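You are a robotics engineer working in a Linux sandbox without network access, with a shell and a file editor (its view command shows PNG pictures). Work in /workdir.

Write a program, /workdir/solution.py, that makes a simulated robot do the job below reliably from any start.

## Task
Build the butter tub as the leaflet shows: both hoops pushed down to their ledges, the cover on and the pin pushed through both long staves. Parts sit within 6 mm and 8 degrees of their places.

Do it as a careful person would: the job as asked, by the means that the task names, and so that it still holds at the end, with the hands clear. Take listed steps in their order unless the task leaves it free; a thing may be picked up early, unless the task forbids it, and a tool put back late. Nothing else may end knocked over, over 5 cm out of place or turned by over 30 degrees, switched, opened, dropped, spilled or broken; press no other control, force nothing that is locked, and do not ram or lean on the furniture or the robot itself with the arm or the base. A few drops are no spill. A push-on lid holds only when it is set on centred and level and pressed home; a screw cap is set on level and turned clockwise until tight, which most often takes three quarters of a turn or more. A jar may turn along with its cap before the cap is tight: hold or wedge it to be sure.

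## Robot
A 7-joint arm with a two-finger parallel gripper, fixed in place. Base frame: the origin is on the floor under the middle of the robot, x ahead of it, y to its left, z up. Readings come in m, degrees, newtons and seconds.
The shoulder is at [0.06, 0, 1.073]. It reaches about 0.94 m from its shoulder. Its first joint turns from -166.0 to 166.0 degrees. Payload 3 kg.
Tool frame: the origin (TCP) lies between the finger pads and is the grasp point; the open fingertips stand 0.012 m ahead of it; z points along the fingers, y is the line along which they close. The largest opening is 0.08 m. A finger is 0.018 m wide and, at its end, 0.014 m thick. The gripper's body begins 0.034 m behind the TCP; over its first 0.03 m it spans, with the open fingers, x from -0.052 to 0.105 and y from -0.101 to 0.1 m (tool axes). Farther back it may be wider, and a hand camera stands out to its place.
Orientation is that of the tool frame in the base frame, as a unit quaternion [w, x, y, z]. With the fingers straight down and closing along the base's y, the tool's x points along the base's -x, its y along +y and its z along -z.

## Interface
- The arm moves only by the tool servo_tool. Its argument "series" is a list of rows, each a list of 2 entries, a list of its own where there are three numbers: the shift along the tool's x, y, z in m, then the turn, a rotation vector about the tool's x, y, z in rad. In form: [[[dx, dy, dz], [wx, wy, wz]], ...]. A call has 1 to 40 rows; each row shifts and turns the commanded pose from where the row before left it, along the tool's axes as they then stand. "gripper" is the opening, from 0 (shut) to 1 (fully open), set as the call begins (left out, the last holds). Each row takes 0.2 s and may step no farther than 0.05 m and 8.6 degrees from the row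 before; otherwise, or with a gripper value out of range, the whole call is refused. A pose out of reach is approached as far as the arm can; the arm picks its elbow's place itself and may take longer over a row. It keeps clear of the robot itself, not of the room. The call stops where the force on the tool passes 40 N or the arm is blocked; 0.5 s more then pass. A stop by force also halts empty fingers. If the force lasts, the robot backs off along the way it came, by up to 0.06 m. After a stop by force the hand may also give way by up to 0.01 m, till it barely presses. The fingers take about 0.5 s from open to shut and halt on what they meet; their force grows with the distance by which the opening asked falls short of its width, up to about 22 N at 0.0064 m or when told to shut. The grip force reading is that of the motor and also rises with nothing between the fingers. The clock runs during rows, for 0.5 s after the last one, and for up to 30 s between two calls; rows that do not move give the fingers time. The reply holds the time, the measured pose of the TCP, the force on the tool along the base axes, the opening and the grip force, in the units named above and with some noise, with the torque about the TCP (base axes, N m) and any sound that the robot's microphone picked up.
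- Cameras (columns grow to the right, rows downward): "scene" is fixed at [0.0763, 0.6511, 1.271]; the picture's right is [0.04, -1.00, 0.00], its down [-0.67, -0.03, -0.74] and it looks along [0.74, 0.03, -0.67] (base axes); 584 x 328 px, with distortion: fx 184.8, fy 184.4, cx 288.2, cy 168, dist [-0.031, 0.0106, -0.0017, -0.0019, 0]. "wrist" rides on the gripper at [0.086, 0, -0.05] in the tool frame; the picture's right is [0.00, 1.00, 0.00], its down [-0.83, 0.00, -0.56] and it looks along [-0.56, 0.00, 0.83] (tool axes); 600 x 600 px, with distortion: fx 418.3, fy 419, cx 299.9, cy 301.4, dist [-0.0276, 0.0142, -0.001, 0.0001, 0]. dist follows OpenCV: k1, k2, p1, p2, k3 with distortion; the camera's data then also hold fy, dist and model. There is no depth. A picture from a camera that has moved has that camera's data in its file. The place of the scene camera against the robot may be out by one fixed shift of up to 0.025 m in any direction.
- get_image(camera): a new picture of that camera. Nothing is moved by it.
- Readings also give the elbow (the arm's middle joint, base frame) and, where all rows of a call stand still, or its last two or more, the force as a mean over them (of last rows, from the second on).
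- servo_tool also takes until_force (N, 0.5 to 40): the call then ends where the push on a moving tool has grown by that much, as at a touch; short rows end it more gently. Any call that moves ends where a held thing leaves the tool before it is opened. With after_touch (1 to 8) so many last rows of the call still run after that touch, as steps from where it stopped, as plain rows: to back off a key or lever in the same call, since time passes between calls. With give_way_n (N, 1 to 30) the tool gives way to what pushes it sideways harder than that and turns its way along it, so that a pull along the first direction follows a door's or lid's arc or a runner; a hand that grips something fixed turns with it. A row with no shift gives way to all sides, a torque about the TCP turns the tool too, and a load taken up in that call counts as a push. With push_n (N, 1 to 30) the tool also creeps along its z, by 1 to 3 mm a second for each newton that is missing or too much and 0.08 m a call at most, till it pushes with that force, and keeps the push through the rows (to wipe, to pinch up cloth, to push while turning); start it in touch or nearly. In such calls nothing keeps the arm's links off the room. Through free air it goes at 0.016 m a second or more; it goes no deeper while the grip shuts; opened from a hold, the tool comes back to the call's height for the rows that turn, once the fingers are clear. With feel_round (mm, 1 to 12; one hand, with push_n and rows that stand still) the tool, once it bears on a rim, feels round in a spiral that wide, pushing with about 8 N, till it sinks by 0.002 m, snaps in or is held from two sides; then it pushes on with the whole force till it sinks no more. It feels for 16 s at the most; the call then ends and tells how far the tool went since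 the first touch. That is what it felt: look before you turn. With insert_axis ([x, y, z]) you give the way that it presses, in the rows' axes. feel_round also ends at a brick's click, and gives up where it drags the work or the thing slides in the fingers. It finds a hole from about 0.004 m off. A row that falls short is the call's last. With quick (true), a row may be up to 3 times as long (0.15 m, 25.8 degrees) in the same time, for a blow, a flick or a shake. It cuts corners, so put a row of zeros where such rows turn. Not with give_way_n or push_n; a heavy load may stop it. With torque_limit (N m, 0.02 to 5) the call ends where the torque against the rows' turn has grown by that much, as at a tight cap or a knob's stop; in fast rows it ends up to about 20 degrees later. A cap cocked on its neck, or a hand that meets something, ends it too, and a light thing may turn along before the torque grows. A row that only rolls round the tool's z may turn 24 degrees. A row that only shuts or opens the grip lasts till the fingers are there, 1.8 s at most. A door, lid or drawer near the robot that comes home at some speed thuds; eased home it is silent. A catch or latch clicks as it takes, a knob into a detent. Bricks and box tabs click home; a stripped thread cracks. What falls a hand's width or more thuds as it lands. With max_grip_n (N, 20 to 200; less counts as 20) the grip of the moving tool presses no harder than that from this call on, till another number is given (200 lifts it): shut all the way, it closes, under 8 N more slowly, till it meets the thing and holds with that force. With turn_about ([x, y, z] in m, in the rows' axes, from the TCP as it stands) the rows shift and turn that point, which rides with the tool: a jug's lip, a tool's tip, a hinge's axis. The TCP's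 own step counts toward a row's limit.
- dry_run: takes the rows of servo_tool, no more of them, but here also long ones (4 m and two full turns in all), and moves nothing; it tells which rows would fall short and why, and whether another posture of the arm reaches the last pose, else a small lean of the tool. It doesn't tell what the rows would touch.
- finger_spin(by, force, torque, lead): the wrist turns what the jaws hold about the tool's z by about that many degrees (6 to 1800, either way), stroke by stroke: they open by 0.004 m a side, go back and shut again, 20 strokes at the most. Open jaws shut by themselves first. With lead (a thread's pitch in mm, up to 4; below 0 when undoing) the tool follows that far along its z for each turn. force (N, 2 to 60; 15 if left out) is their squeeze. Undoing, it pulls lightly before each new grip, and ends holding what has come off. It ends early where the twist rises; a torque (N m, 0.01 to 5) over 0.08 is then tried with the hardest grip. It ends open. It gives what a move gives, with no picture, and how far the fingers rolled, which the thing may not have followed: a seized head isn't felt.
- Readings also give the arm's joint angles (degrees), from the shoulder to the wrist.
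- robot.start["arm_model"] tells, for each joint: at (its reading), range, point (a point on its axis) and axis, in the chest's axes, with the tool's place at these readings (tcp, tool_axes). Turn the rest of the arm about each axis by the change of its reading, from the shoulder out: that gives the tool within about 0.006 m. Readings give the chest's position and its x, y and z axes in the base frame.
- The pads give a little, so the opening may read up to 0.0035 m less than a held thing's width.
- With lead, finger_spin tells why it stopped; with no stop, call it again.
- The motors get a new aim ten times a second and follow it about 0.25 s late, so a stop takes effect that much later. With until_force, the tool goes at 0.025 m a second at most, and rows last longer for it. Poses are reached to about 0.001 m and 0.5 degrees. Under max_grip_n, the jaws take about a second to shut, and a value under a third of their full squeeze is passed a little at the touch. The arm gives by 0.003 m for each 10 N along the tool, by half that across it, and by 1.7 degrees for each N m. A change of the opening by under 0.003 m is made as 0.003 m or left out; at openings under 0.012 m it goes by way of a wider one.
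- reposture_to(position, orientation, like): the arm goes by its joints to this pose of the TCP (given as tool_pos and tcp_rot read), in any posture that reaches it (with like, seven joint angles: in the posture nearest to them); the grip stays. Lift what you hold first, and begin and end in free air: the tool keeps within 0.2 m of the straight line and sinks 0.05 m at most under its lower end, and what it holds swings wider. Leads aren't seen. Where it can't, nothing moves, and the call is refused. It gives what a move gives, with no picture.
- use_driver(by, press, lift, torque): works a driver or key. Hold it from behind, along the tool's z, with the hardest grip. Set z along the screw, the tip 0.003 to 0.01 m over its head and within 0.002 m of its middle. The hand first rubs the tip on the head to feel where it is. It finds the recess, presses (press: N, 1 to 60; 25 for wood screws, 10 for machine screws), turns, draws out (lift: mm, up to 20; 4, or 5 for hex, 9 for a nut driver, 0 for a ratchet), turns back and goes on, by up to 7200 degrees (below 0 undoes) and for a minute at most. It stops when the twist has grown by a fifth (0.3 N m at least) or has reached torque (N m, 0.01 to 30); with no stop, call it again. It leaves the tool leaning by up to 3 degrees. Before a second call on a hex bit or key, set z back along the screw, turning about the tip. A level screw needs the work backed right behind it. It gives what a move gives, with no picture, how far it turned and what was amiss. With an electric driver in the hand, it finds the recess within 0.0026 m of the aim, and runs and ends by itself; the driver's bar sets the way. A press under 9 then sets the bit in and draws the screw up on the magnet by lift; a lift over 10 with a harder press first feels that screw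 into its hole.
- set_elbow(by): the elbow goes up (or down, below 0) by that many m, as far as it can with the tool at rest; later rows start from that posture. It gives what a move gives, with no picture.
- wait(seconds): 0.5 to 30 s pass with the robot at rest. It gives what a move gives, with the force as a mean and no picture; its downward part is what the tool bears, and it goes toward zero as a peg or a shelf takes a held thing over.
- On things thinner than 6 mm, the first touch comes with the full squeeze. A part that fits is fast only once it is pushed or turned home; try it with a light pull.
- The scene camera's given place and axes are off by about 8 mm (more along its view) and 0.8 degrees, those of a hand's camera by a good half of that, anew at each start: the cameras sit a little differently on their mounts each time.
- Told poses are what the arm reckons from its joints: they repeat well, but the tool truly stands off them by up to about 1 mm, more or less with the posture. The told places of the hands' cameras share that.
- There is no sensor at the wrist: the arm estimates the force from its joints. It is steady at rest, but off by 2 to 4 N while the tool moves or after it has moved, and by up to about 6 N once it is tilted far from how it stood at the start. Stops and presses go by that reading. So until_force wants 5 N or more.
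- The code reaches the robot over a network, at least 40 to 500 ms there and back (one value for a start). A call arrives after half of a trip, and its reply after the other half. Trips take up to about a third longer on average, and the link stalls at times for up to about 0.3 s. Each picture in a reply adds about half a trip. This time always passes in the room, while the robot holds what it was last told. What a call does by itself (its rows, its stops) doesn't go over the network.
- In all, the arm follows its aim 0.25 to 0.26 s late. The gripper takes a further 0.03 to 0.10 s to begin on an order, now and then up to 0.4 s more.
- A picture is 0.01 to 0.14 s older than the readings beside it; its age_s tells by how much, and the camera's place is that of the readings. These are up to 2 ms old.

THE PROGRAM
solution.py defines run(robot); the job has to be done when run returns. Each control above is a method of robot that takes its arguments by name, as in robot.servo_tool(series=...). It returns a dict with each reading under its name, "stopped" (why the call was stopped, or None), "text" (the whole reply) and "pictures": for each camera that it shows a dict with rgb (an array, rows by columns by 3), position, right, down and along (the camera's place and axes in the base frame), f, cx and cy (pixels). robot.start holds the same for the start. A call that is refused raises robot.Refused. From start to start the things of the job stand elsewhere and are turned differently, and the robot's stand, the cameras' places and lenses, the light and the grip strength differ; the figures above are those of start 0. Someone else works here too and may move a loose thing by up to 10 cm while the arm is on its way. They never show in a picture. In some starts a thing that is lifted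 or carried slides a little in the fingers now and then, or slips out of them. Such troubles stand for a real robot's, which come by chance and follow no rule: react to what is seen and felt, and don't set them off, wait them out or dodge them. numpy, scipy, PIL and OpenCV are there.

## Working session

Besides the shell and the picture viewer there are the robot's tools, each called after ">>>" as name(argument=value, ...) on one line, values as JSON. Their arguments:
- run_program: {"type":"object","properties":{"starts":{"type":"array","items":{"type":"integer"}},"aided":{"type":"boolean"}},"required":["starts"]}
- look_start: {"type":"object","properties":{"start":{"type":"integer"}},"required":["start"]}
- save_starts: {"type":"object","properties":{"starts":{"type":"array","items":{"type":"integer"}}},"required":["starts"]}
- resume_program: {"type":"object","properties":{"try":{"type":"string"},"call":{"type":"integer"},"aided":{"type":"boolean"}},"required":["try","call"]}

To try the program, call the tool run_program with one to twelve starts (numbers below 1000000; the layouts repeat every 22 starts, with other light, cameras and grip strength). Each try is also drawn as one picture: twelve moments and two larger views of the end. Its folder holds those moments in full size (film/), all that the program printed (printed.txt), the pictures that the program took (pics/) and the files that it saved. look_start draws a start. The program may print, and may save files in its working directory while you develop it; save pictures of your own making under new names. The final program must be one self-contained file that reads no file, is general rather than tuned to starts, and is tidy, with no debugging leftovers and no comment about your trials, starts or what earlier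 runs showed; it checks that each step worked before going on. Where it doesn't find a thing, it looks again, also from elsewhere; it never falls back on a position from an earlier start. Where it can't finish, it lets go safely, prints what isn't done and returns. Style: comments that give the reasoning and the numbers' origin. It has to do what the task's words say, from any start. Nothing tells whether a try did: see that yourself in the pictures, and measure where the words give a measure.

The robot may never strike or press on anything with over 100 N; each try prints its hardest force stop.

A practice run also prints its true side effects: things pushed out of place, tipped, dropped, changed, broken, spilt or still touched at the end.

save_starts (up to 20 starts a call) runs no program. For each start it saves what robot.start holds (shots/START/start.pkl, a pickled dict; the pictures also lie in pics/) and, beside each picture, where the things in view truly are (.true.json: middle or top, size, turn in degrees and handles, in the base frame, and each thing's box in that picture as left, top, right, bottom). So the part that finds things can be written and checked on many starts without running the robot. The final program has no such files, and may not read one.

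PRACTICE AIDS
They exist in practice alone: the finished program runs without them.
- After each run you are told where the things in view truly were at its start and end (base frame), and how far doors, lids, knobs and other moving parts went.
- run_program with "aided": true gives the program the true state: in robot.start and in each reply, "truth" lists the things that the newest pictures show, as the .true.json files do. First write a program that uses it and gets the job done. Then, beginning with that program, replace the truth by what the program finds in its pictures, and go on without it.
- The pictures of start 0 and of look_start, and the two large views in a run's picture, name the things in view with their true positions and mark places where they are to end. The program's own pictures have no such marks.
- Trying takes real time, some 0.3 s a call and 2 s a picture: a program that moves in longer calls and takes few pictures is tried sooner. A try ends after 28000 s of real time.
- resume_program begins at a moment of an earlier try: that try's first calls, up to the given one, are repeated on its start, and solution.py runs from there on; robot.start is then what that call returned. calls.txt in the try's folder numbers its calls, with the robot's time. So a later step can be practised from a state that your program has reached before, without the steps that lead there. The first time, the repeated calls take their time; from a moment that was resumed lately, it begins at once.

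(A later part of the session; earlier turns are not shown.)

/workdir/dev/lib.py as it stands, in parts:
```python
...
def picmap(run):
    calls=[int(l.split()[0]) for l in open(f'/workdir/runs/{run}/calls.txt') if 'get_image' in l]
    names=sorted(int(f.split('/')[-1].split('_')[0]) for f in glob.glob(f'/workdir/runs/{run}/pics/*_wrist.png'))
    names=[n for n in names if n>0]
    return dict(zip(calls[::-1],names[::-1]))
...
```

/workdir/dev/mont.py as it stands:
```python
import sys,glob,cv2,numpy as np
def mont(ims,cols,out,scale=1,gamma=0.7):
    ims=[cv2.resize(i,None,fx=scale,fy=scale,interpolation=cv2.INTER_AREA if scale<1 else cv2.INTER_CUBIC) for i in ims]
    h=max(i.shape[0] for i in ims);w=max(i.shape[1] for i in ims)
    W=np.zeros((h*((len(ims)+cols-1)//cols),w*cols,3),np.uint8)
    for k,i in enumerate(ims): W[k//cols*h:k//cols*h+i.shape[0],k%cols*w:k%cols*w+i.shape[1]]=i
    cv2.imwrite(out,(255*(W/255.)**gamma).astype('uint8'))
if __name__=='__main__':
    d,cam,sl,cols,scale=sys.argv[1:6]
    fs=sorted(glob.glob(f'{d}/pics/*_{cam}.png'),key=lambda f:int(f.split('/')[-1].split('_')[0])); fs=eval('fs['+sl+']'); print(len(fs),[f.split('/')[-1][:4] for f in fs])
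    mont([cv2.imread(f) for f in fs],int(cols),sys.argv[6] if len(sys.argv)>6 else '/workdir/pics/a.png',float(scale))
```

```bash
cd /workdir/dev; cat lib.py t.py t2.py t3.py; cat ../runs/017_start113/printed.txt | head -120
```

```text
import glob,json,os,sys,time,pickle
os.environ.setdefault('OMP_NUM_THREADS','1'); os.environ.setdefault('OPENBLAS_NUM_THREADS','1')
for _f in sorted(glob.glob('/workdir/dev/src/*.py')):
    exec(compile(open(_f).read(),_f,'exec'))
from mont import mont
np.set_printoptions(precision=4,suppress=True,linewidth=170)
SCANS=['007_start0','007_start7']+['008_start%d'%s for s in (111,112,113,114,115,119,120,121,123,128)]
def load(run,mount=None,opening=0.08,only=None):
    mount=mount or Mount(); out=[]
    for f in sorted(glob.glob(f'/workdir/runs/{run}/pics/*_wrist.png'),key=lambda f:int(f.split('/')[-1].split('_')[0])):
        name=int(f.split('/')[-1].split('_')[0])
        if only is not None and name not in only: continue
        p=json.load(open(f[:-4]+'.json')); p['rgb']=cv2.imread(f)[...,::-1].copy(); v=View(p,mount,opening); v.name=name; out.append(v)
    return out
def truth(run): return json.load(open(f'/workdir/runs/{run}/truth.json'))
COLS=[(0,255,255),(255,255,0),(255,0,255),(0,255,0),(0,0,255),(255,128,0),(0,128,255),(255,255,255),(128,255,128),(255,128,128)]
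def draw(view,parts,scale=1,centre=None,half=None,lines=(),cover=True,labels=False):
    if centre is None: o=np.zeros(2); size=view.size
    else: o=view.pixels(np.asarray(centre,float))-half; size=np.array([2*half,2*half])
    M=np.array([[scale,0,-o[0]*scale],[0,scale,-o[1]*scale]],float)
    im=cv2.warpAffine(view.rgb[...,::-1].copy(),M,tuple(int(x) for x in size*scale),flags=cv2.INTER_CUBIC)
    def seg(a,b,c):
        a,b=[np.clip((view.pixels(x)-o)*scale*16,-1e6,1e6).astype(int) for x in (a,b)]
        for p,q in zip(a,b): cv2.line(im,tuple(p.tolist()),tuple(q.tolist()),c,1,cv2.LINE_AA,4)
    for k,p in enumerate(parts):
        i=seen(p,view,boxes_of([q for q in parts if q is not p and q.shape not in (BOARD,BOTTOM)]) if cover else NO_BOXES); s=p.shape
        d=s.along[i]*s.length[i,None]*0.3
        seg(apply(p.T,s.points[i]-d),apply(p.T,s.points[i]+d),COLS[k%10])
        if labels:
            u=(view.pixels(p.middle)-o)*scale
            if np.abs(u).max()<1e4: cv2.putText(im,str(k),(int(u[0]),int(u[1])),0,0.5,COLS[k%10],2)
    if len(lines): seg(lines[:,0],lines[:,1],(0,0,255))
    return im
def scan(r):
    off,tubT,bT,k=pickle.load(open(f'/workdir/runs/{r}/cal.pkl','rb')); m=Mount(); m.offset=off
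    return load(r,m)[k:],Part(BOTTOM,tubT),Part(BOARD,bT)
def tcentre(p): return apply(p.T,(0.007,0,p.shape.height/2))
def compare(staves,T,verbose=True):
    T=[x for x in T if x['name'].endswith('stave')]; used=set(); out=[]
    for k,p in enumerate(staves):
        d=[norm(tcentre(p)-x['centre']) for x in T]; j=int(np.argmin(d)); x=T[j]
        tilt=np.degrees(np.arccos(p.T[2,2])); yaw=heading(p.T[:3,0])/DEG
        ok=d[j]<0.004 and x['name']==p.shape.name and abs(tilt-x['tilt'])<2.5
        if ok: used.add(j)
        out.append(f"{k}:{'ok' if ok else 'BAD'} {p.shape.name[0]} s{p.score:.2f} l{getattr(p,'lead',0):.2f} d{d[j]*1e3:.1f} t{tilt:.0f}/{x['tilt']}"+(f" g{p.gain:.0f} b{p.face[0]:.2f} c{p.face[1][0]:.0f},{p.face[1][1]/p.face[1][0]:.2f},{p.face[1][2]/p.face[1][0]:.2f}" if hasattr(p,'face') else ''))
    if verbose: print('  ',' | '.join(out if verbose==2 else [o for o,p in zip(out,staves) if 'BAD' in o or p.score<0.62]))
    miss=[x for j,x in enumerate(T) if j not in used]
    print('   missed',[(x['name'][0],x['centre'],x['tilt']) for x in miss])
SH={s.name:s for s in (SHORT,LONG,LIGHT_HOOP,DARK_HOOP,COVER,PIN,BOTTOM,BOARD)}
def ref(r): return [Part(SH[n],T) for n,T in pickle.load(open(f'/workdir/runs/{r}/ref.pkl','rb'))]
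def residuals(items,key):
    """items: (part, view, cover). key(point mm, along)->group; prints the shift of each group in the part's frame"""
    G={}
    for p,v,cov in items:
        f=matches(p,v,cov,3)
        if not f: continue
        i,P,n,off,cl,_=f; g=pull(v,P,n)@p.T[:3,:3]
        for k,gg,o,c in zip(i,g,off,cl):
            kk=key(p.shape.points[k]*1e3,p.shape.along[k])
            if kk is not None: G.setdefault(kk,[]).append(np.r_[gg,o,c])
    for k in sorted(G):
        A=np.array(G[k]); st,H=robust_step(A[:,:3]*1e-3,A[:,3],A[:,4],np.ones(3)*1,0.7)
        print(k,len(A),'clear %.2f'%A[:,4].mean(),st.round(2),'res %.2f'%np.median(np.abs(A[:,:3]*1e-3@st-A[:,3])[A[:,4]>0.5]) if (A[:,4]>0.5).any() else '')
def planim(b,lines=(),boxes=NO_BOXES,title='',k=430):
    im=np.full((int(.85*k),int(1.4*k),3),255,np.uint8); Bi=inv(b.T)
    px=lambda P:(np.c_[(P[:,0]+.7)*k,(0.55-P[:,1])*k]).astype(np.int32)
    col=lambda z:tuple(int(c) for c in cv2.applyColorMap(np.uint8([[np.clip(z/0.27*255+15,0,255)]]),cv2.COLORMAP_JET)[0,0])
    for tips in sorted(corners(boxes),key=lambda t:t[:,2].max()):
        X=apply(Bi,tips); cv2.polylines(im,[cv2.convexHull(px(X))],True,col(X[:,2].max()),1)
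    for l in lines:
        X=apply(Bi,l); u=px(X); cv2.line(im,tuple(u[0].tolist()),tuple(u[1].tolist()),col(X[:,2].mean()),1,cv2.LINE_AA)
    u=px(apply(Bi,SHOULDER[None]))[0]; cv2.circle(im,tuple(u.tolist()),int(.79*k),(200,200,200))
    cv2.putText(im,title,(5,15),0,0.5,(0,0,0)); cv2.rectangle(im,(0,0),(im.shape[1]-1,im.shape[0]-1),(0,0,0)); return im
exec(compile(open('/workdir/dev/devkit.py').read(),'devkit','exec'))
def cp(run,n):
    return restore(f'/workdir/runs/{run}/cp_{n}.pkl',None)
def picmap(run):
    calls=[int(l.split()[0]) for l in open(f'/workdir/runs/{run}/calls.txt') if 'get_image' in l]
    names=sorted(int(f.split('/')[-1].split('_')[0]) for f in glob.glob(f'/workdir/runs/{run}/pics/*_wrist.png'))
    names=[n for n in names if n>0]
    return dict(zip(calls[::-1],names[::-1]))
def pic(run,n,mount,opening=0.008):
    return load(run,mount,opening,only=[picmap(run)[n]])[0]
from t2 import *
for r in (sys.argv[1:] or SCANS):
    scene=mk(r); bT=scene.board.T; log=[]; t0=time.time()
    def d(p,T): T=inv(bT)@T; m=(apply(T,p.shape.middle)*1e3); return f"({m[0]:.0f},{m[1]:.0f},{m[2]:.0f})"
    def do(m,tag):
        pl=m.plan[1].place if m.plan else None
        log.append(f"{tag}{m.part.shape.name[0]}{d(m.part,m.part.T)}>"+('slide'+d(m.part,m.end) if pl is None else f'G{pl.name}' if pl.name is not None else 'slot' if m.end[2,2]>.99 and m.part.shape in STAVES else 'lay'+d(m.part,m.end))+(f' c{total_cost(m.plan):.1f}' if m.plan else ''))
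        m.part.T=m.end
        if pl is not None and pl.name is not None: scene.loose.remove(m.part); scene.built[pl.name]=m.part
    while (m:=clearing_move(scene)): do(m,'*')
    for n in range(40):
        todo=[k for k in (0,5,1,2,3,4,6,7,8,9) if k not in scene.built]
        if not todo: break
        shape=SHORT if todo[0]%5 else LONG
        if not any(p.shape is shape for p in scene.loose): log.append('none left'); break
        m=next_move(scene,shape,[groove_place(scene,k) for k in (todo[:1] if shape is SHORT else [k for k in todo if k%5==0])])
        if not m: log.append('STUCK '+' '.join(p.shape.name[0]+d(p,p.T) for p in scene.loose)); break
        do(m,'')
    print(r,len(log),'moves %.0fs'%(time.time()-t0),' | '.join(log),flush=True)
from lib import *
class A: pass
def mk(r):
    off,tubT,bT,k=pickle.load(open(f'/workdir/runs/{r}/cal.pkl','rb'))
    a=A(); a.T=np.eye(4); scene=Scene(a); scene.unknown=NO_BOXES; scene.tub=Part(BOTTOM,nearest_turn(tubT,bT,36*DEG)); scene.board=Part(BOARD,bT); scene.loose=ref(r); return scene
if __name__=='__main__':
  ims=[]
  for r in SCANS:
    scene=mk(r); bT=scene.board.T
    while True:
        for part in scene.loose:
            obs=scene.obstacles(part); P,G=picks(part,scene.parts(part),obs)
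            if cheapest([P],obs): scene.loose.remove(part); break
        else: break
    for part in scene.loose:
        T=inv(bT)@part.T; obs=scene.obstacles(part); P,G=picks(part,scene.parts(part),obs)
        print(r,part.shape.name[0],(apply(T,part.shape.middle)*1e3).round(),'up',T[2,:3].round(2),'yaw %.0f'%(heading(T[:3,2])/DEG),'r %.2f'%out_from_shoulder(part.middle),'lift' if way_out(part,scene.parts(part)) is not None else 'BLOCKED',len(P))
    ims.append(planim(scene.board,boxes=boxes_of(scene.parts()),title=r,k=370)[60:])
  mont(ims,3,'/workdir/pics/a.png',1,1)
from lib import *
obs=np.concatenate([placed(pose(rot(2,k*36*DEG))@pose(p=(0.056,0,0.005)),LONG.boxes) for k in (0,5)])
T=pose(rot(2,36*DEG))@pose(p=(0.056,0,0.005))
for z,y in ((116,0),(116,5),(121,0),(121,7),(109,7)):
  for cam in (1,-1):
    out=[]
    for lean in (0,12,20,28,35,42,50,65,80):
        way=np.array([0,-np.sin(lean*DEG),-np.cos(lean*DEG)])
        G=pose(axes(way,cam*np.cross((1,0,0),way)),np.array([4,y,z])*MM)
        g=gaps(placed(T@G,hand_boxes(0.013)),obs,0.05)*1e3
        k=g[6:].argmin()
        out.append(f"{lean}:f{g[:6].min():.0f},b{g[6:].min():.0f}#{k}")
    print(z,y,'cam toward long' if G[1,0]<0 else 'cam away      ',' '.join(out))
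[237 t311 c11] MOVE short stave (-119,147,7) up [-1.   -0.07 -0.07] -> None (215,-150,6) c3.9
   update short stave False s0.88 2 [0. 0. 0.] [-0.  0.  0.]
   tub True s0.73 [0.2 0.4 0. ] [-0.  -0.   0.2]
   update short stave True s0.88 5 [-0.1 -0.3  0. ] [ 0.1 -0.1  1.2]
   update short stave False s0.88 6 [0. 0. 0.] [-0.  0.  0.]
   update short stave True s0.62 3 [-0.1  0.1  0.1] [ 0.   0.1 -0. ]
   update long stave True s0.65 5 [ 0.5  0.  -0.2] [-0.  -0.2 -0.8]
[266 t349 c13] SEARCH 7 missing {} strays 1
TROUBLE the short stave was not where it had been seen
checkpoint 266  t=349 cpu=13
[266 t349 c25] MOVE short stave (-375,4,63) up [-0.  0.  1.] -> None (-155,-135,63) c1.3
   update short stave True s0.74 2 [ 0.4  0.2 -0.6] [-0.  -0.4  0.1]
  take w8 at [  4.   0. 117.] way [ 0.  0. -1.] down -1.00 
   glance [ 0.3 -0.2  0.2]
   tub True s0.70 [0. 0. 0.] [0. 0. 0.]
   update short stave True s0.77 4 [ 0.7 -0.5 -0. ] [-0.1  0.2 -0.6]
   update short stave True s0.82 6 [-0.1 -0.  -0.5] [-0.  -0.1  0.3]
   update short stave True s0.83 6 [0.5 0.1 0. ] [-0.1 -0.  -0.9]
   update short stave True s0.78 6 [ 0.1 -0.7 -0.5] [-0.1 -0.   3.6]
   update short stave True s0.62 6 [ 0.   0.1 -0.5] [ 0.1 -0.1 -0. ]
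   update short stave True s0.79 3 [ 0.9 -0.9 -0.5] [0.  0.2 0.1]
[306 t411 c28] SEARCH 7 missing {} strays 1
TROUBLE the short stave slipped out of the fingers
checkpoint 306  t=411 cpu=28
```

```bash
cd /workdir/runs/017_start113; ls . film | head -60; sed -n 262,290p calls.txt | cut -c1-260; cat ../016_start113/printed.txt | cut -c1-200
```

```text
.:
calls.txt
cp_266.pkl
cp_306.pkl
film
film.png
pics
printed.txt
solution.py

film:
00_0s.png
01_25s.png
02_41s.png
03_65s.png
04_82s.png
05_125s.png
06_147s.png
07_187s.png
08_223s.png
09_280s.png
10_341s.png
11_411s.png
262 346.7 s servo_tool
263 346.8 s get_image
264 348.1 s servo_tool
265 348.9 s servo_tool
266 348.9 s get_image
267 365.2 s servo_tool
268 366.0 s servo_tool
269 366.0 s get_image
270 370.4 s servo_tool
271 371.2 s servo_tool
272 371.2 s get_image
273 372.8 s servo_tool
274 376.0 s reposture_to
275 379.1 s reposture_to
276 380.2 s servo_tool
277 381.0 s servo_tool
278 381.0 s get_image
279 381.9 s servo_tool
280 384.8 s servo_tool
281 385.8 s servo_tool
282 387.1 s servo_tool
283 388.3 s servo_tool
284 389.0 s servo_tool
285 389.1 s get_image
286 392.6 s servo_tool
287 393.4 s servo_tool
288 393.4 s get_image
289 394.8 s reposture_to
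290 395.6 s servo_tool
[91 t91 c25] SEARCH 27 missing {} strays 1
light hoop s0.71 at [175.   25.    8.4] base [0.7355 0.2206 0.7377] tilt 0.5 x.up 0.00
dark hoop s0.72 at [ 338.1 -137.     8.4] base [ 0.7365 -0.0093  0.7376] tilt 0.2 x.up 0.00
cover s0.70 at [405.3  72.1  15.6] base [0.9317 0.0912 0.7449] tilt 0.5 x.up -0.01
short stave s0.82 at [-446.1    2.1    0.1] base [0.2796 0.6431 0.7295] tilt 94.0 x.up -0.95
short stave s0.83 at [ 128.2 -126.4    6.1] base [0.5954 0.1465 0.7354] tilt 94.0 x.up -1.00
short stave s0.86 at [-300.2  -90.4   24.7] base [0.3176 0.4746 0.7541] tilt 73.7 x.up 0.95
long stave s0.79 at [-377.1 -130.7   25.6] base [0.2346 0.5004 0.755 ] tilt 91.3 x.up -1.00
short stave s0.78 at [-346.   101.5    6. ] base [0.4207 0.6428 0.7355] tilt 95.7 x.up -0.99
short stave s0.78 at [-239.8  -95.7   23.6] base [0.3566 0.4281 0.7529] tilt 72.7 x.up -0.95
long stave s0.78 at [-497.1 -173.6   -1.7] base [0.1194 0.5548 0.7277] tilt 93.8 x.up -0.97
short stave s0.68 at [-143.6   89.4    6.3] base [0.5555 0.4913 0.7357] tilt 94.0 x.up -0.99
short stave s0.75 at [-111.8   -9.9   62.5] base [0.5078 0.3984 0.7919] tilt 0.1 x.up -0.00
short stave s0.54 at [-208.1   93.2   62.7] base [0.5125 0.5394 0.7921] tilt 0.1 x.up -0.00
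pin s0.69 at [ -14.3 -160.    16.8] base [0.4708 0.2233 0.7462] tilt 90.0 x.up 0.00
checkpoint 91  t=91 cpu=25
[91 t91 c26] MOVE short stave (-112,-10,62) up [-0. -0.  1.] -> None (-375,5,63) c1.4
   update short stave True s0.63 2 [ 0.8 -0.1 -0.1] [ 0.1 -0.3  0.7]
  take w8 at [  4.   0. 116.] way [ 0.  0. -1.] down -1.00 
   glance [ 0.  -0.1  0.6]
   held s0.80   [108 t132 c26] in hand gap 7.2 True [-1.  -0.4 -0.1] [-0.1  0.1 -0.2]
   held s0.75   [111 t135 c26] in hand gap 7.2 True [0.  0.7 0.4] [ 0.   0.1 -0.1]
   feel short 5.0 F [0.6 0.4 1.4] stopped in row 13: the force on the tool changed b
checkpoint 115  t=143 cpu=26
[115 t143 c27] MOVE short stave (-144,89,6) up [-0.99 -0.09 -0.07] -> slide (-113,163,-4) cinf
   update short stave True s0.88 2 [-0.6 -0.3 -0.5] [-0.   0.   0.8]
   glance [-0. -0.  0.]
   feel short 7.1 F [1.2 0.4 1.3] stopped in row 12: the force on the tool changed b
checkpoint 132  t=170 cpu=27
[132 t170 c28] MOVE long stave (-377,-131,26) up [-1.   -0.04 -0.02] -> 5 (-63,0,95) c0.8
   update long stave True s0.85 2 [-0.7  0.2 -0.1] [ 0.  -0.2  0. ]
  take w38 at [  5.   0. 136.] way [ 0.98  0.   -0.17] down -0.98 
   glance [-0.   0.1 -0.2]
   held s0.80   [152 t195 c29] in hand gap 36.7 True [ 7.  -1.1 -2.2] [ 0.  -1.3  5.1]
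   held s0.79   [158 t202 c29] in hand gap 36.7 True [-6.4  0.7  2.6] [0.3 2.8 0.4]
   tub True s0.00 [0. 0. 0.] [0. 0. 0.]
   feel short 4.6 F [ 0.  -0.1  2.3] stopped in row 20: the force on the tool changed b
   tub True s0.66 [-0.1  0.1  0. ] [-0.   0.  -0.2]
   update long stave True s0.58 2 [-0.8  0.1 -0.5] [-0.1 -3.   0.6]
  SEATED 5 [-0.9  0.3  0.1] [-0.1 -3.   0.8]
checkpoint 170  t=221 cpu=29
[170 t221 c30] MOVE long stave (-497,-174,-2) up [-0.97  0.23 -0.07] -> None (-155,-135,90) c2.2
   update long stave True s0.82 2 [ 0.1 -0.1  0. ] [-0.1 -0.   0.6]
  take w39 at [-3.  3. 94.] way [ 0.76 -0.19 -0.62] down -0.75 shallow
   glance [-0.  -0.1 -0.1]
   held s0.88   [189 t241 c30] in hand gap 37.8 True [-0.2 -2.  -0.3] [-0.1 -0.  -0.9]
   held s0.83   [195 t249 c30] in hand gap 37.8 True [ 0.1  0.3 -0. ] [-0.   0.1  0.1]
   feel short 4.4 F [1.4 1.  2.6] stopped in row 13: the force on the tool changed b
checkpoint 199  t=257 cpu=30
[199 t257 c30] MOVE long stave (-155,-135,90) up [-0. -0.  1.] -> 0 (63,0,95) c0.1
   update long stave True s0.66 2 [ 0.1  0.1 -1.2] [ 0.3 -0.8  0.4]
  take w8 at [  4.   0. 171.] way [ 0.  0. -1.] down -1.00 
   glance [-0.5  0.3  0.4]
   held s0.80   [220 t284 c31] in hand gap 7.6 True [-0.2 -0.1  0.9] [ 0.   0.3 -0.1]
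   held s0.77   [225 t293 c31] in hand gap 7.6 True [-0.5  0.6 -0. ] [-0.  -0.1 -0.2]
   tub True s0.00 [0. 0. 0.] [0. 0. 0.]
   feel short 4.5 F [0.8 0.3 1.8] stopped in row 20: the force on the tool changed b
   tub True s0.71 [-0.1 -0.4 -0. ] [-0. -0.  0.]
   update long stave True s0.59 2 [-0.5  0.1  0.4] [0.3 0.4 0. ]
  SEATED 0 [-0.3  0.6  0.9] [ 0.2  0.3 -0.1]
checkpoint 237  t=311 cpu=32
[237 t311 c40] MOVE short stave (-375,4,63) up [-0.  0.  1.] -> None (215,-150,7) c4.3
   update short stave True s0.72 2 [ 0.4  0.1 -0.7] [-0.  -0.3  0.2]
  take w40 at [16.  0. 81.] way [-0.87  0.   -0.5 ] down -0.50 
   glance [ 0.1 -0.1 -0.2]
   held s0.84   [259 t348 c40] in hand gap 38.9 True [ 4.7 -0.8 -5.9] [-0.9 -3.7 -1.6]
   held s0.86   [265 t359 c40] in hand gap 38.5 True [ 0.3  0.7 -1. ] [ 0.4 -0.4 -2.7]
   feel short 4.8 F [ 0.9 -0.4  0.1] stopped in row 14: the force on the tool changed b
checkpoint 269  t=367 cpu=40
[269 t367 c47] MOVE short stave (-208,93,63) up [-0. -0.  1.] -> None (290,25,7) c5.6
   update short stave True s0.51 2 [ 0.1  0.7 -0.3] [ 0.1  0.1 -0.3]
  take w40 at [16.  0. 83.] way [-0.79  0.   -0.62] down -0.61 
   glance [ 0.  -0.1  0.3]
   held s0.78   [291 t402 c48] in hand gap 38.9 True [0.6 0.4 0.1] [-0.  -0.1 -0. ]
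   held s0.81   [297 t413 c48] in hand gap 38.2 True [-0.  -0.7 -0.7] [ 0.1  0.1 10. ]
   feel short 9.7 F [-0.5 -0.1  1.1] stopped in row 14: the force on the tool changed b
   held s0.84   [302 t421 c48] in hand gap 38.2 True [ 0.3 -0.3 -0.2] [-0.1  0.1  0.3]
   feel short 10.2 F [ 0.1 -0.6  2. ] stopped in row 13: the force on the tool changed b
   held s0.85   [307 t428 c48] in hand gap 38.2 True [ 0.1  0.2 -0.1] [ 0.1 -0.1 -0. ]
   feel short 8.8 F [ 0.6 -0.6  0.8] stopped in row 14: the force on the tool changed b
   held s0.84   [312 t436 c48] in hand gap 38.2 True [-0.2 -0.2  0.3] [-0.1  0.   0.1]
   feel short 12.1 F [1.  0.  0.9] stopped in row 14: the force on the tool changed b
   held s0.86   [317 t443 c48] in hand gap 38.2 True [-0.5  0.1 -0.1] [0.2 0.1 0. ]
   feel short 10.1 F [-0.1 -0.1  1.3] stopped in row 13: the force on the tool changed b
   held s0.86   [322 t450 c48] in hand gap 38.2 True [0.5 0.  0. ] [-0.  -0.   0.1]
   feel short 10.6 F [-0.7  0.2  0.7] stopped in row 13: the force on the tool changed b
   held s0.86   [327 t457 c48] in hand gap 38.2 True [-0.2 -0.1  0. ] [-0.   0.   0.1]
TROUBLE the short stave does not go in
   tub True s0.67 [-0.3  0.5  0. ] [ 0.  -0.   0.3]
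   update light hoop True s0.72 5 [-0.6 -1.   0.4] [-0.1  0.3  0. ]
   update dark hoop True s0.69 4 [-0.   0.2  0.4] [ 0.3 -0.2  0. ]
   update cover True s0.67 5 [0.3 0.1 0.5] [ 0.2 -0.1 -0.3]
   update short stave True s0.84 6 [  0.  -13.5   7.1] [-3.8 -0.3 -0.6]
   update short stave True s0.85 6 [-1.   0.9 -0.2] [ 0.1  0.1 -0.2]
   update pin True s0.68 3 [ 1.5  3.5 -0.4] [ 1.1 -0.6 -0.3]
   update long stave True s0.72 6 [ 0.1 -0.6 -0.9] [-0.  -0.2 -0.1]
[352 t481 c51] SEARCH 7 missing {} strays 1
the short stave slipped out of the fingers
checkpoint 352  t=481 cpu=51
[352 t481 c56] MOVE short stave (-300,-90,25) up [ 0.95 -0.14  0.28] -> None (290,-0,7) c4.1
   update short stave True s0.85 2 [ 0.6 -0.1 -0.3] [-0.  -0.1 -0. ]
  take w40 at [18.  0. 62.] way [-0.91  0.    0.42] down -0.74 shallow
   glance [-0.  -0.3 -0.2]
   held s0.79   [371 t513 c57] in hand gap 38.9 True [ 0.3 -0.4 -0.4] [-0.1 -0.3 -0.3]
   held s0.86   [377 t524 c57] in hand gap 38.9 True [-0.  -0.9  0.5] [ 0.1 -0.1 -0. ]
   feel short 4.2 F [-0.4 -0.5  2.3] stopped in row 14: the force on the tool changed b
checkpoint 381  t=533 cpu=57
[381 t533 c62] MOVE short stave (290,0,7) up [ 1. -0.  0.] -> None (-135,-75,7) c4.4
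   update short stave True s0.75 2 [ 0.3  0.5 -0.1] [ 0.  -0.   0.2]
  take w38 at [ 16.   0. 106.] way [-0.98  0.    0.21] down -0.98 shallow
   glance [ 0.2 -0.2 -0.3]
   held s0.78   [402 t562 c63] in hand gap 36.7 True [ 0.1 -0.1 -0.3] [0.2 0.2 0. ]
   held s0.78   [407 t570 c63] in hand gap 36.7 True [-0.1  0.3 -0.9] [ 0.1 -0.1  0.1]
   feel short 4.8 F [ 0.2 -0.5  2.4] stopped in row 14: the force on the tool changed b
checkpoint 411  t=578 cpu=63
[411 t578 c68] MOVE short stave (-240,-96,24) up [-0.95  0.02  0.3 ] -> None (290,-0,6) c4.2
   update short stave True s0.92 2 [-0.2 -0.5 -0.4] [-0.  -0.   3.2]
  take w40 at [-3.  0. 65.] way [0.98 0.   0.21] down -0.87 shallow
   glance [ 0. -0.  0.]
   held s0.86   [431 t607 c69] in hand gap 38.9 True [-0.4  0.1 -0.4] [ 0.1 -0.1 -1.8]
   held s0.85   [437 t618 c69] in hand gap 38.9 True [0.5 1.  0.5] [0.  0.  0.2]
   feel short 5.4 F [-0.4  0.8  1.5] stopped in row 14: the force on the tool changed b
checkpoint 441  t=626 cpu=69
[441 t626 c74] MOVE short stave (-134,-75,8) up [ 1. -0.  0.] -> None (-135,75,7) c4.7
   update short stave True s0.77 2 [-0.7 -0.3 -0.1] [ 0.2  0.  -0. ]
  take w38 at [ 16.   0. 106.] way [-0.98  0.    0.21] down -0.98 shallow
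   glance [ 0. -0.  0.]
   held s0.81   [459 t652 c74] in hand gap 36.7 True [ 0.3  0.4 -0.4] [ 0.5  0.3 -0.2]
   held s0.78   [465 t662 c74] in hand gap 36.7 True [-0.3  0.7  0.9] [ 0.1  0.1 -0.1]
   feel short 4.9 F [ 0.3  0.3 -0.2] stopped in row 14: the force on the tool changed b
checkpoint 469  t=670 cpu=74
[469 t670 c80] MOVE short stave (-134,75,8) up [1. 0. 0.] -> None (-135,75,7) c4.5
   update short stave True s0.74 2 [-0.4 -0.1  0.2] [ 0.1  0.1 -0.2]
  take w38 at [ 14.   0. 108.] way [-1.  0. -0.] down -1.00 shallow
   glance [ 0.1  0.  -0.2]
   held s0.83   [490 t700 c80] in hand gap 36.7 True [ 0.4 -0.4 -0.4] [-0.5 -0.   0. ]
   held s0.83   [493 t702 c80] in hand gap 36.7 True [-0.1  0.   0.1] [-0.1 -0.   0. ]
   feel short 4.6 F [ 1.3 -0.3  3.1] stopped in row 14: the force on the tool changed b
checkpoint 497  t=710 cpu=80
[497 t710 c86] MOVE short stave (-135,76,8) up [ 1.  0. -0.] -> None (-135,75,7) c4.5
   update short stave True s0.77 2 [-1.3 -0.8 -0.3] [0.3 0.5 0.1]
  take w40 at [18.  0. 71.] way [-0.94  0.   -0.34] down -0.94 shallow
   glance [0.3 0.  0.1]
   held s0.86   [514 t734 c86] in hand gap 38.9 True [ 0.1  0.4 -0.2] [-0.3  0.2  0. ]
   held s0.86   [517 t736 c86] in hand gap 38.9 True [-0.2  0.   0.3] [-0.  -0.1  0. ]
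   feel short 4.2 F [-0.6 -0.9  2. ] stopped in row 14: the force on the tool changed b
checkpoint 521  t=744 cpu=86
[521 t744 c92] MOVE short stave (-136,75,7) up [ 1. -0.  0.] -> None (-135,75,7) c4.5
   update short stave True s0.83 2 [-0.  -0.1 -0.2] [0.  0.1 0. ]
  take w38 at [ 17.   0. 115.] way [-0.87  0.   -0.5 ] down -0.87 shallow
   glance [ 0.1  0.  -0. ]
   held s0.84   [538 t768 c92] in hand gap 36.7 True [-0.1  0.1  0.2] [-0.2 -0.1 -0.1]
   held s0.87   [541 t769 c92] in hand gap 36.7 True [-0.   0.7 -0.1] [0.1 0.1 0. ]
   feel short 4.0 F [ 0.  -0.4  0.6] stopped in row 14: the force on the tool changed b
checkpoint 545  t=777 cpu=92
[545 t777 c98] MOVE short stave (-135,74,7) up [1. 0. 0.] -> None (-135,75,7) c4.3
   update short stave True s0.84 2 [ 0.  -0.3  0.3] [-0.1  0.1  0.2]
  take w40 at [19.  0. 71.] way [-0.94  0.   -0.34] down -0.94 shallow
   glance [-0.1  0.  -0. ]
   held s0.81   [562 t799 c99] in hand gap 38.9 True [ 0.4  0.8 -0.6] [-0.3  0.2  0.1]
   held s0.83   [565 t801 c99] in hand gap 38.9 True [-0.3  0.1  0.4] [-0.1 -0.1 -0.1]
   feel short 3.9 F [-0.4  1.1  0.8] stopped in row 14: the force on the tool changed b
checkpoint 569  t=809 cpu=99
[569 t809 c105] MOVE short stave (-135,76,7) up [ 1.  0. -0.] -> None (-135,75,7) c3.8
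   update short stave True s0.78 2 [-0.2  0.2 -0. ] [0.2 0.3 0.3]
  take w38 at [ 17.   0. 115.] way [-0.87  0.   -0.5 ] down -0.87 shallow
   glance [ 0.1 -0.1  0.1]
   held s0.85   [586 t832 c105] in hand gap 36.7 True [ 0.8 -0.6 -0.3] [-0.4 -0.4 -0.2]
   held s0.85   [589 t834 c105] in hand gap 36.7 True [ 0.  -0.5  0.1] [-0.1  0.1  0.1]
   feel short 4.6 F [0.8 1.  2.1] stopped in row 14: the force on the tool changed b
checkpoint 593  t=842 cpu=105
[593 t842 c111] MOVE short stave (-135,75,8) up [ 1. -0. -0.] -> None (-135,75,7) c4.5
   update short stave True s0.81 2 [-1.3  0.6  0.1] [ 0.2  0.4 -0.1]
  take w38 at [ 17.   0. 115.] way [-0.87  0.   -0.5 ] down -0.87 shallow
   glance [-0. -0.  0.]
   feel short 1.1 F [-0.1 -0.7  2.4] stopped in row 12: the force on the tool changed b
   held s0.84   [610 t864 c111] in hand gap 36.7 True [ 0.2 -0.4 -0.5] [-0.3 -0.1 -0.3]
   held s0.85   [613 t866 c111] in hand gap 36.7 True [ 0.1 -0.4  0.2] [ 0.   0.  -0.1]
   feel short 3.9 F [ 0.7 -0.8  1.5] stopped in row 14: the force on the tool changed b
checkpoint 617  t=875 cpu=111
[617 t875 c117] MOVE short stave (-135,75,7) up [1.   0.01 0.  ] -> None (-135,75,7) c3.8
   update short stave True s0.82 2 [0.  0.5 0.4] [0.  0.1 0.4]
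  take w38 at [ 17.   0. 115.] way [-0.87  0.   -0.5 ] down -0.87 shallow
   glance [ 0.1 -0.1  0.1]
   held s0.87   [634 t899 c118] in hand gap 36.7 True [ 0.3 -0.5 -0.4] [-0.3 -0.2 -0. ]
   held s0.88   [637 t900 c118] in hand gap 36.7 True [0.4 0.3 0.2] [ 0.1 -0.   0. ]
   feel short 4.8 F [-0.5  0.   1.5] stopped in row 14: the force on the tool changed b
checkpoint 641  t=909 cpu=118
[641 t909 c123] MOVE short stave (-135,76,8) up [ 1.   -0.01  0.  ] -> None (-135,75,7) c4.6
   update short stave True s0.79 2 [-0.9 -0.2  0.2] [ 0.   0.2 -0.2]
  take w38 at [ 17.   0. 115.] way [-0.87  0.   -0.5 ] down -0.87 shallow
   glance [ 0.1 -0.2  0. ]
   held s0.85   [658 t931 c123] in hand gap 36.7 True [ 0.1 -0.4 -0. ] [-0.3 -0.  -0.1]
   held s0.86   [661 t933 c124] in hand gap 36.7 True [ 0.3 -0.1 -0.4] [ 0.  -0.2 -0.1]
   feel short 4.0 F [ 0.6 -0.1  1.9] stopped in row 14: the force on the tool changed b
checkpoint 665  t=942 cpu=124
[665 t942 c129] MOVE short stave (-135,75,7) up [1. 0. 0.] -> None (-135,75,7) c4.3
   update short stave True s0.75 2 [0.1 0.1 0.4] [ 0.1 -0.1  0.2]
  take w38 at [ 17.   0. 115.] way [-0.87  0.   -0.5 ] down -0.87 shallow
   glance [ 0.1 -0.2  0. ]
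   held s0.84   [682 t965 c130] in hand gap 36.7 True [ 0.1  0.1 -0.1] [-0.  -0.2  0.1]
   held s0.86   [685 t967 c130] in hand gap 36.7 True [0.3 0.2 0.2] [-0.   0.  -0.1]
   feel short 4.5 F [0.  0.5 2.9] stopped in row 14: the force on the tool changed b
checkpoint 689  t=975 cpu=130
[689 t975 c135] MOVE short stave (-135,74,8) up [ 1.  0. -0.] -> None (-135,75,7) c4.2
   update short stave True s0.82 2 [-0.9  0.1 -0.2] [0.  0.5 0.3]
  take w40 at [19.  0. 71.] way [-0.94  0.   -0.34] down -0.94 shallow
   glance [-0.1  0.  -0.2]
   held s0.81   [706 t997 c136] in hand gap 38.9 True [0.2 0.2 0.2] [-0.2  0.1 -0.2]
   held s0.83   [709 t999 c136] in hand gap 38.9 True [-0.4 -0.1  0. ] [ 0.   0.  -0.1]
   feel short 3.9 F [-1.4 -0.3  1.3] stopped in row 14: the force on the tool changed b
checkpoint 713  t=1008 cpu=136
[713 t1008 c142] MOVE short stave (-136,75,7) up [ 1.   -0.    0.01] -> None (-135,75,7) c4.6
   update short stave True s0.79 2 [ 0.2  0.1 -0.2] [ 0.1 -0.1  0. ]
  take w40 at [18.  0. 71.] way [-0.94  0.   -0.34] down -0.94 shallow
   glance [-0.1 -0.1  0. ]
   held s0.81   [730 t1030 c142] in hand gap 38.9 True [ 0.6  0.4 -0.1] [ 0.3 -0.1 -0.1]
   held s0.84   [733 t1032 c142] in hand gap 38.9 True [-0.2  0.1  0.1] [-0.   0.   0.2]
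   feel short 4.3 F [ 0.3 -0.5 -0.2] stopped in row 14: the force on the tool changed b
checkpoint 737  t=1040 cpu=142
[737 t1040 c148] MOVE short stave (-135,75,7) up [ 1. -0. -0.] -> None (-135,75,7) c4.6
   update short stave True s0.80 2 [-0.3 -0.3 -0.1] [0.1 0.4 0.1]
  take w40 at [18.  0. 71.] way [-0.94  0.   -0.34] down -0.94 shallow
   glance [ 0.1 -0.  -0.2]
   held s0.86   [755 t1064 c148] in hand gap 38.9 True [-0.2 -0.  -0.7] [-0.3  0.2  0.1]
   held s0.88   [758 t1066 c148] in hand gap 38.9 True [0.2 0.3 0.4] [ 0.  -0.  -0.1]
   feel short 4.6 F [ 1.1 -0.2  0.2] stopped in row 14: the force on the tool changed b
checkpoint 762  t=1074 cpu=148
[762 t1074 c154] MOVE short stave (-135,76,8) up [ 1. -0.  0.] -> None (-135,75,7) c4.6
   update short stave True s0.80 2 [-0.8 -0.3 -0.3] [0.1 0.2 0. ]
  take w38 at [ 17.   0. 115.] way [-0.87  0.   -0.5 ] down -0.87 shallow
   glance [ 0.1 -0.  -0. ]
   held s0.85   [779 t1097 c154] in hand gap 36.7 True [0.8 0.6 0.1] [-0.  -0.   0.3]
   held s0.85   [782 t1099 c154] in hand gap 36.7 True [-0.1  0.4 -0.2] [ 0.   0.  -0.1]
   feel short 4.6 F [ 0.5 -0.6  1.9] stopped in row 14: the force on the tool changed b
checkpoint 786  t=1107 cpu=154
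[786 t1107 c160] MOVE short stave (-135,75,7) up [ 1. -0.  0.] -> None (-135,75,7) c4.5
   update short stave True s0.81 2 [-0.1 -0.2  0.1] [ 0.1 -0.1 -0.1]
  take w38 at [ 17.   0. 115.] way [-0.87  0.   -0.5 ] down -0.87 shallow
   glance [ 0.1 -0.   0. ]
   feel short 1.1 F [ 0.  -0.3  1.8] stopped in row 12: the force on the tool changed b
   held s0.86   [803 t1131 c160] in hand gap 36.7 True [-0.2  0.1 -0.2] [0.  0.  0.2]
   held s0.86   [806 t1133 c160] in hand gap 36.7 True [ 0.1 -0.1  0.4] [-0.   0.  -0.2]
   feel short 4.5 F [0.2 0.  2.4] stopped in row 14: the force on the tool changed b
checkpoint 810  t=1141 cpu=160
[810 t1141 c166] MOVE short stave (-134,74,8) up [ 1.    0.01 -0.  ] -> None (-135,75,7) c4.2
   update short stave True s0.83 2 [-1.  -0.  -0.3] [0.  0.5 0.3]
  take w40 at [19.  0. 71.] way [-0.94  0.   -0.34] down -0.94 shallow
   glance [-0.1  0.  -0. ]
   held s0.82   [827 t1163 c166] in hand gap 38.5 True [0.2 0.3 0.4] [ 0.   0.1 -0.1]
   held s0.81   [830 t1165 c166] in hand gap 38.5 True [-0.2 -0.  -0.4] [ 0.  -0.  -0.1]
   feel short 4.2 F [-1.1 -0.9  1.8] stopped in row 14: the force on the tool changed b
checkpoint 834  t=1173 cpu=166
[834 t1173 c172] MOVE short stave (-136,75,7) up [ 1. -0.  0.] -> None (-135,75,7) c4.4
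   update short stave True s0.83 2 [-0.2  0.1  0.1] [0.  0.2 0. ]
  take w40 at [18.  0. 71.] way [-0.94  0.   -0.34] down -0.94 shallow
   glance [ 0. -0. -0.]
   held s0.84   [851 t1195 c172] in hand gap 38.9 True [ 0.2  1.2 -0.4] [-0.1  0.  -0.4]
   held s0.85   [854 t1197 c173] in hand gap 38.9 True [0.1 0.2 0.1] [0.2 0.1 0.2]
   feel short 4.6 F [-0.4 -1.5  0.3] stopped in row 14: the force on the tool changed b
checkpoint 858  t=1205 cpu=173
[858 t1205 c178] MOVE short stave (-134,76,7) up [1. 0. 0.] -> None (-135,75,7) c4.5
   update short stave True s0.85 2 [-0.1 -1.  -0.2] [-0.2  0.   0.3]
  take w38 at [ 14.   0. 108.] way [-1.  0. -0.] down -1.00 shallow
   glance [ 0.1 -0.  -0.2]
   feel short 1.6 F [ 0.3 -1.   1.2] None
   feel short 1.6 F [ 0.7 -1.4 -1.9] None
   held s0.81   [875 t1228 c178] in hand gap 36.7 True [ 0.1  0.4 -0.1] [-0.1  0.2  0.2]
   held s0.82   [878 t1230 c178] in hand gap 36.7 True [-0.1  0.2 -0.2] [ 0.  0. -0.]
   feel short 4.4 F [ 0.1 -0.6  1.3] stopped in row 14: the force on the tool changed b
checkpoint 882  t=1238 cpu=178
[882 t1238 c184] MOVE short stave (-135,76,7) up [1.   0.   0.01] -> None (-135,75,7) c4.5
   update short stave True s0.81 2 [0.2 0.1 0.5] [ 0.  -0.1  0.3]
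  take w38 at [ 17.   0. 115.] way [-0.87  0.   -0.5 ] down -0.87 shallow
   glance [ 0.1 -0.2 -0.1]
   held s0.89   [899 t1261 c184] in hand gap 36.7 True [0.3 0.4 0.1] [ 0.  -0.2 -0.4]
   held s0.86   [902 t1263 c184] in hand gap 36.7 True [-0.  -0.3 -0.1] [-0.  -0.1  0.1]
   feel short 4.1 F [-0.5  0.2  0.7] stopped in row 14: the force on the tool changed b
checkpoint 906  t=1271 cpu=184
[906 t1271 c190] MOVE short stave (-136,75,7) up [ 1. -0. -0.] -> None (-135,75,7) c4.3
   update short stave True s0.80 2 [-0.1  0.2 -0.1] [ 0.   0.4 -0.2]
  take w40 at [18.  0. 71.] way [-0.94  0.   -0.34] down -0.94 shallow
   glance [-0.1  0.1 -0.1]
   held s0.84   [923 t1293 c191] in hand gap 38.9 True [-0.  -0.1 -0. ] [ 0.   0.  -0.1]
   held s0.86   [926 t1295 c191] in hand gap 38.9 True [ 0.1  0.2 -0. ] [-0.  -0.   0.1]
   feel short 4.5 F [-0.1  0.2  0.3] stopped in row 14: the force on the tool changed b
checkpoint 930  t=1303 cpu=191
[930 t1303 c196] MOVE short stave (-136,75,7) up [ 1. -0.  0.] -> None (-135,75,7) c4.4
   update short stave True s0.79 2 [ 0.  -0.3  0.1] [-0.  -0.1 -0.1]
  take w38 at [ 17.   0. 115.] way [-0.87  0.   -0.5 ] down -0.87 shallow
   glance [ 0.2  0.1 -0.3]
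   feel short 1.4 F [-1.1  0.6  1.5] stopped in row 12: the force on the tool changed b
   held s0.84   [947 t1326 c196] in hand gap 36.7 True [ 0.6 -0.5 -0.3] [-0.5 -0.1  0.4]
   held s0.83   [950 t1327 c196] in hand gap 36.7 True [0.1 0.1 0.2] [ 0.   0.  -0.2]
   feel short 4.7 F [-0.7  0.4  1. ] stopped in row 14: the force on the tool changed b
checkpoint 954  t=1336 cpu=196
[954 t1336 c201] MOVE short stave (-135,76,8) up [ 1.  0. -0.] -> None (-135,75,7) c4.5
   update short stave True s0.75 2 [-0.8 -0.7 -0.7] [0.  0.4 0.3]
  take w40 at [18.  0. 71.] way [-0.94  0.   -0.34] down -0.94 shallow
   glance [-0.1  0.1 -0.1]
   held s0.82   [971 t1358 c202] in hand gap 38.9 True [ 0.3 -0.3 -0. ] [ 0.1 -0.2  0.1]
   held s0.81   [974 t1359 c202] in hand gap 38.9 True [-0.3  0.1  0. ] [ 0.   0.1 -0.2]
   feel short 3.9 F [ 0.4 -0.7  1.8] stopped in row 14: the force on the tool changed b
checkpoint 978  t=1368 cpu=202
[978 t1368 c207] MOVE short stave (-135,74,7) up [ 1. -0.  0.] -> None (-135,75,7) c4.4
   update short stave True s0.79 2 [0.3 0.1 0.4] [0.  0.1 0.1]
  take w40 at [18.  0. 71.] way [-0.94  0.   -0.34] down -0.94 shallow
   glance [ 0.1 -0.  -0.2]
   held s0.85   [995 t1390 c207] in hand gap 38.9 True [ 0.2  0.  -0.5] [-0.5  0.3 -0.1]
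   held s0.84   [998 t1392 c207] in hand gap 38.9 True [0.3 0.3 0.4] [ 0.1  0.  -0.1]
   feel short 4.6 F [-0.3 -0.3  0.1] stopped in row 14: the force on the tool changed b
checkpoint 1002  t=1400 cpu=207
[1002 t1400 c213] MOVE short stave (-135,75,8) up [1.   0.   0.01] -> None (-135,75,7) c4.5
   update short stave True s0.78 2 [-0.8 -0.2 -0.2] [ 0.1 -0.1  0.3]
  take w40 at [18.  0. 75.] way [-0.79  0.   -0.62] down -0.79 shallow
   glance [ 0.1 -0.1  0.1]
   held s0.77   [1019 t1422 c213] in hand gap 38.9 True [ 0.1  0.3 -0.4] [-0.2  0.1 -0. ]
   held s0.78   [1022 t1423 c213] in hand gap 38.9 True [-0.1  0.   0. ] [ 0.1 -0.1  0. ]
   feel short 4.0 F [-0.4 -1.4  1.1] stopped in row 14: the force on the tool changed b
checkpoint 1026  t=1432 cpu=213
[1026 t1432 c218] MOVE short stave (-135,75,7) up [ 1.   -0.01 -0.01] -> None (-135,75,7) c3.8
   update short stave True s0.81 2 [-0.6 -0.2  0.3] [ 0.   0.8 -0.3]
  take w40 at [16.  0. 72.] way [-0.87  0.   -0.5 ] down -0.87 
   glance [ 0.  -0.2 -0.2]
   feel short 1.5 F [ 0.   0.  -1.1] None
   held s0.85   [1043 t1453 c219] in hand gap 38.9 True [-0.2  1.1 -0.5] [-0.3  0.3 -0.5]
   held s0.84   [1046 t1455 c219] in hand gap 38.9 True [ 0.1 -0.3 -0.1] [ 0.   0.  -0.2]
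   feel short 4.1 F [-0.5  0.   1.7] stopped in row 14: the force on the tool changed b
checkpoint 1050  t=1463 cpu=219
[1050 t1463 c224] MOVE short stave (-134,76,7) up [1. 0. 0.] -> None (-135,75,7) c4.6
   update short stave True s0.74 2 [ 0.1  0.1 -0. ] [ 0.   0.1 -0.1]
  take w38 at [ 17.   0. 115.] way [-0.87  0.   -0.5 ] down -0.87 shallow
   glance [ 0.   0.2 -0. ]
   feel short 1.9 F [-0.7 -0.3  2.3] None
   held s0.85   [1067 t1485 c225] in hand gap 36.7 True [ 0.3  0.5 -0.6] [-0.5 -0.   0.3]
   held s0.85   [1070 t1487 c225] in hand gap 36.7 True [-0.1 -0.2  0.3] [-0.   0.   0.1]
   feel short 4.4 F [-0.2 -1.1  2.4] stopped in row 14: the force on the tool changed b
checkpoint 1074  t=1495 cpu=225
[1074 t1495 c230] MOVE short stave (-135,75,7) up [ 1. -0.  0.] -> None (-135,75,7) c4.5
   update short stave True s0.75 2 [0.1 0.1 0.3] [ 0.1 -0.1  0.1]
  take w38 at [ 17.   0. 115.] way [-0.87  0.   -0.5 ] down -0.87 shallow
   glance [ 0.2 -0.   0. ]
   held s0.86   [1091 t1518 c230] in hand gap 36.7 True [ 0.1  0.  -0.4] [-0.2  0.  -0.4]
   held s0.85   [1094 t1519 c230] in hand gap 36.7 True [-0.3  0.   0.1] [-0.1 -0.1  0.1]
   feel short 3.8 F [ 0.2 -0.7  1.8] stopped in row 14: the force on the tool changed b
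checkpoint 1098  t=1527 cpu=230
[1098 t1527 c236] MOVE short stave (-135,75,7) up [ 1. -0. -0.] -> None (-135,75,7) c4.7
   update short stave True s0.79 2 [-0.1  0.1  0.4] [ 0.1  0.3 -0.1]
  take w38 at [ 17.   0. 115.] way [-0.87  0.   -0.5 ] down -0.87 shallow
   glance [ 0.1 -0.1  0.1]
   held s0.83   [1115 t1552 c236] in hand gap 36.7 True [ 0.2 -0.2 -0. ] [-0.3 -0.3 -0.2]
   held s0.82   [1118 t1553 c236] in hand gap 36.7 True [-0.1 -0.2 -0.1] [-0.   0.1  0.1]
   feel short 4.3 F [-0.3 -0.2  1.3] stopped in row 14: the force on the tool changed b
checkpoint 1122  t=1562 cpu=236
[1122 t1562 c242] MOVE short stave (-135,74,7) up [1.   0.01 0.  ] -> None (-135,75,7) c4.4
   update short stave True s0.82 2 [-0.5 -0.2  0.2] [-0.   0.2  0.5]
  take w40 at [19.  0. 71.] way [-0.94  0.   -0.34] down -0.94 shallow
   glance [ 0.1  0.1 -0. ]
   held s0.82   [1139 t1583 c242] in hand gap 38.9 True [-0.1  0.3 -0. ] [-0.1 -0.1 -0. ]
   held s0.82   [1142 t1585 c242] in hand gap 38.9 True [ 0.2  0.1 -0.2] [ 0.  0. -0.]
   feel short 4.0 F [0.4 0.1 1.1] stopped in row 14: the force on the tool changed b
checkpoint 1146  t=1593 cpu=242
[1146 t1593 c247] MOVE short stave (-135,75,7) up [ 1. -0. -0.] -> None (-135,75,7) c4.6
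   update short stave True s0.80 2 [ 0.3 -0.1  0.1] [ 0.1  0.2 -0.2]
  take w40 at [16.  0. 72.] way [-0.87  0.   -0.5 ] down -0.87 
   glance [ 0.  -0.1 -0.3]
   held s0.81   [1163 t1615 c248] in hand gap 38.9 True [-0.4  1.5 -0.2] [ 0.2  0.2 -0.2]
   held s0.80   [1166 t1616 c248] in hand gap 38.9 True [0.3 0.  0. ] [ 0.1 -0.1 -0.1]
   feel short 4.3 F [-1.   0.6  1.7] stopped in row 14: the force on the tool changed b
checkpoint 1170  t=1625 cpu=248
```

```bash
cd /workdir/dev; cat mont.py; cat > v.py <<'E'
from lib import *
run=sys.argv[1]; m=picmap(run)
ims=[]
for c in sys.argv[2:]:
    im=cv2.imread(f'/workdir/runs/{run}/pics/{m[int(c)]:03d}_wrist.png'); cv2.putText(im,c,(5,25),0,0.8,(0,0,255),2); ims.append(im)
mont(ims,3,'/workdir/pics/a.png',1,0.75 if len(ims)>2 else 1)
E
ls ../runs/017_start113/pics | head; python v.py 017_start113 269 272 278 285 288 291
```

```text
import sys,glob,cv2,numpy as np
def mont(ims,cols,out,scale=1,gamma=0.7):
    ims=[cv2.resize(i,None,fx=scale,fy=scale,interpolation=cv2.INTER_AREA if scale<1 else cv2.INTER_CUBIC) for i in ims]
    h=max(i.shape[0] for i in ims);w=max(i.shape[1] for i in ims)
    W=np.zeros((h*((len(ims)+cols-1)//cols),w*cols,3),np.uint8)
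    for k,i in enumerate(ims): W[k//cols*h:k//cols*h+i.shape[0],k%cols*w:k%cols*w+i.shape[1]]=i
    cv2.imwrite(out,(255*(W/255.)**gamma).astype('uint8'))
if __name__=='__main__':
    d,cam,sl,cols,scale=sys.argv[1:6]
    fs=sorted(glob.glob(f'{d}/pics/*_{cam}.png'),key=lambda f:int(f.split('/')[-1].split('_')[0])); fs=eval('fs['+sl+']'); print(len(fs),[f.split('/')[-1][:4] for f in fs])
    mont([cv2.imread(f) for f in fs],int(cols),sys.argv[6] if len(sys.argv)>6 else '/workdir/pics/a.png',float(scale))
271_wrist.json
271_wrist.png
277_wrist.json
277_wrist.png
280_wrist.json
280_wrist.png
283_wrist.json
283_wrist.png
286_wrist.json
286_wrist.png
```

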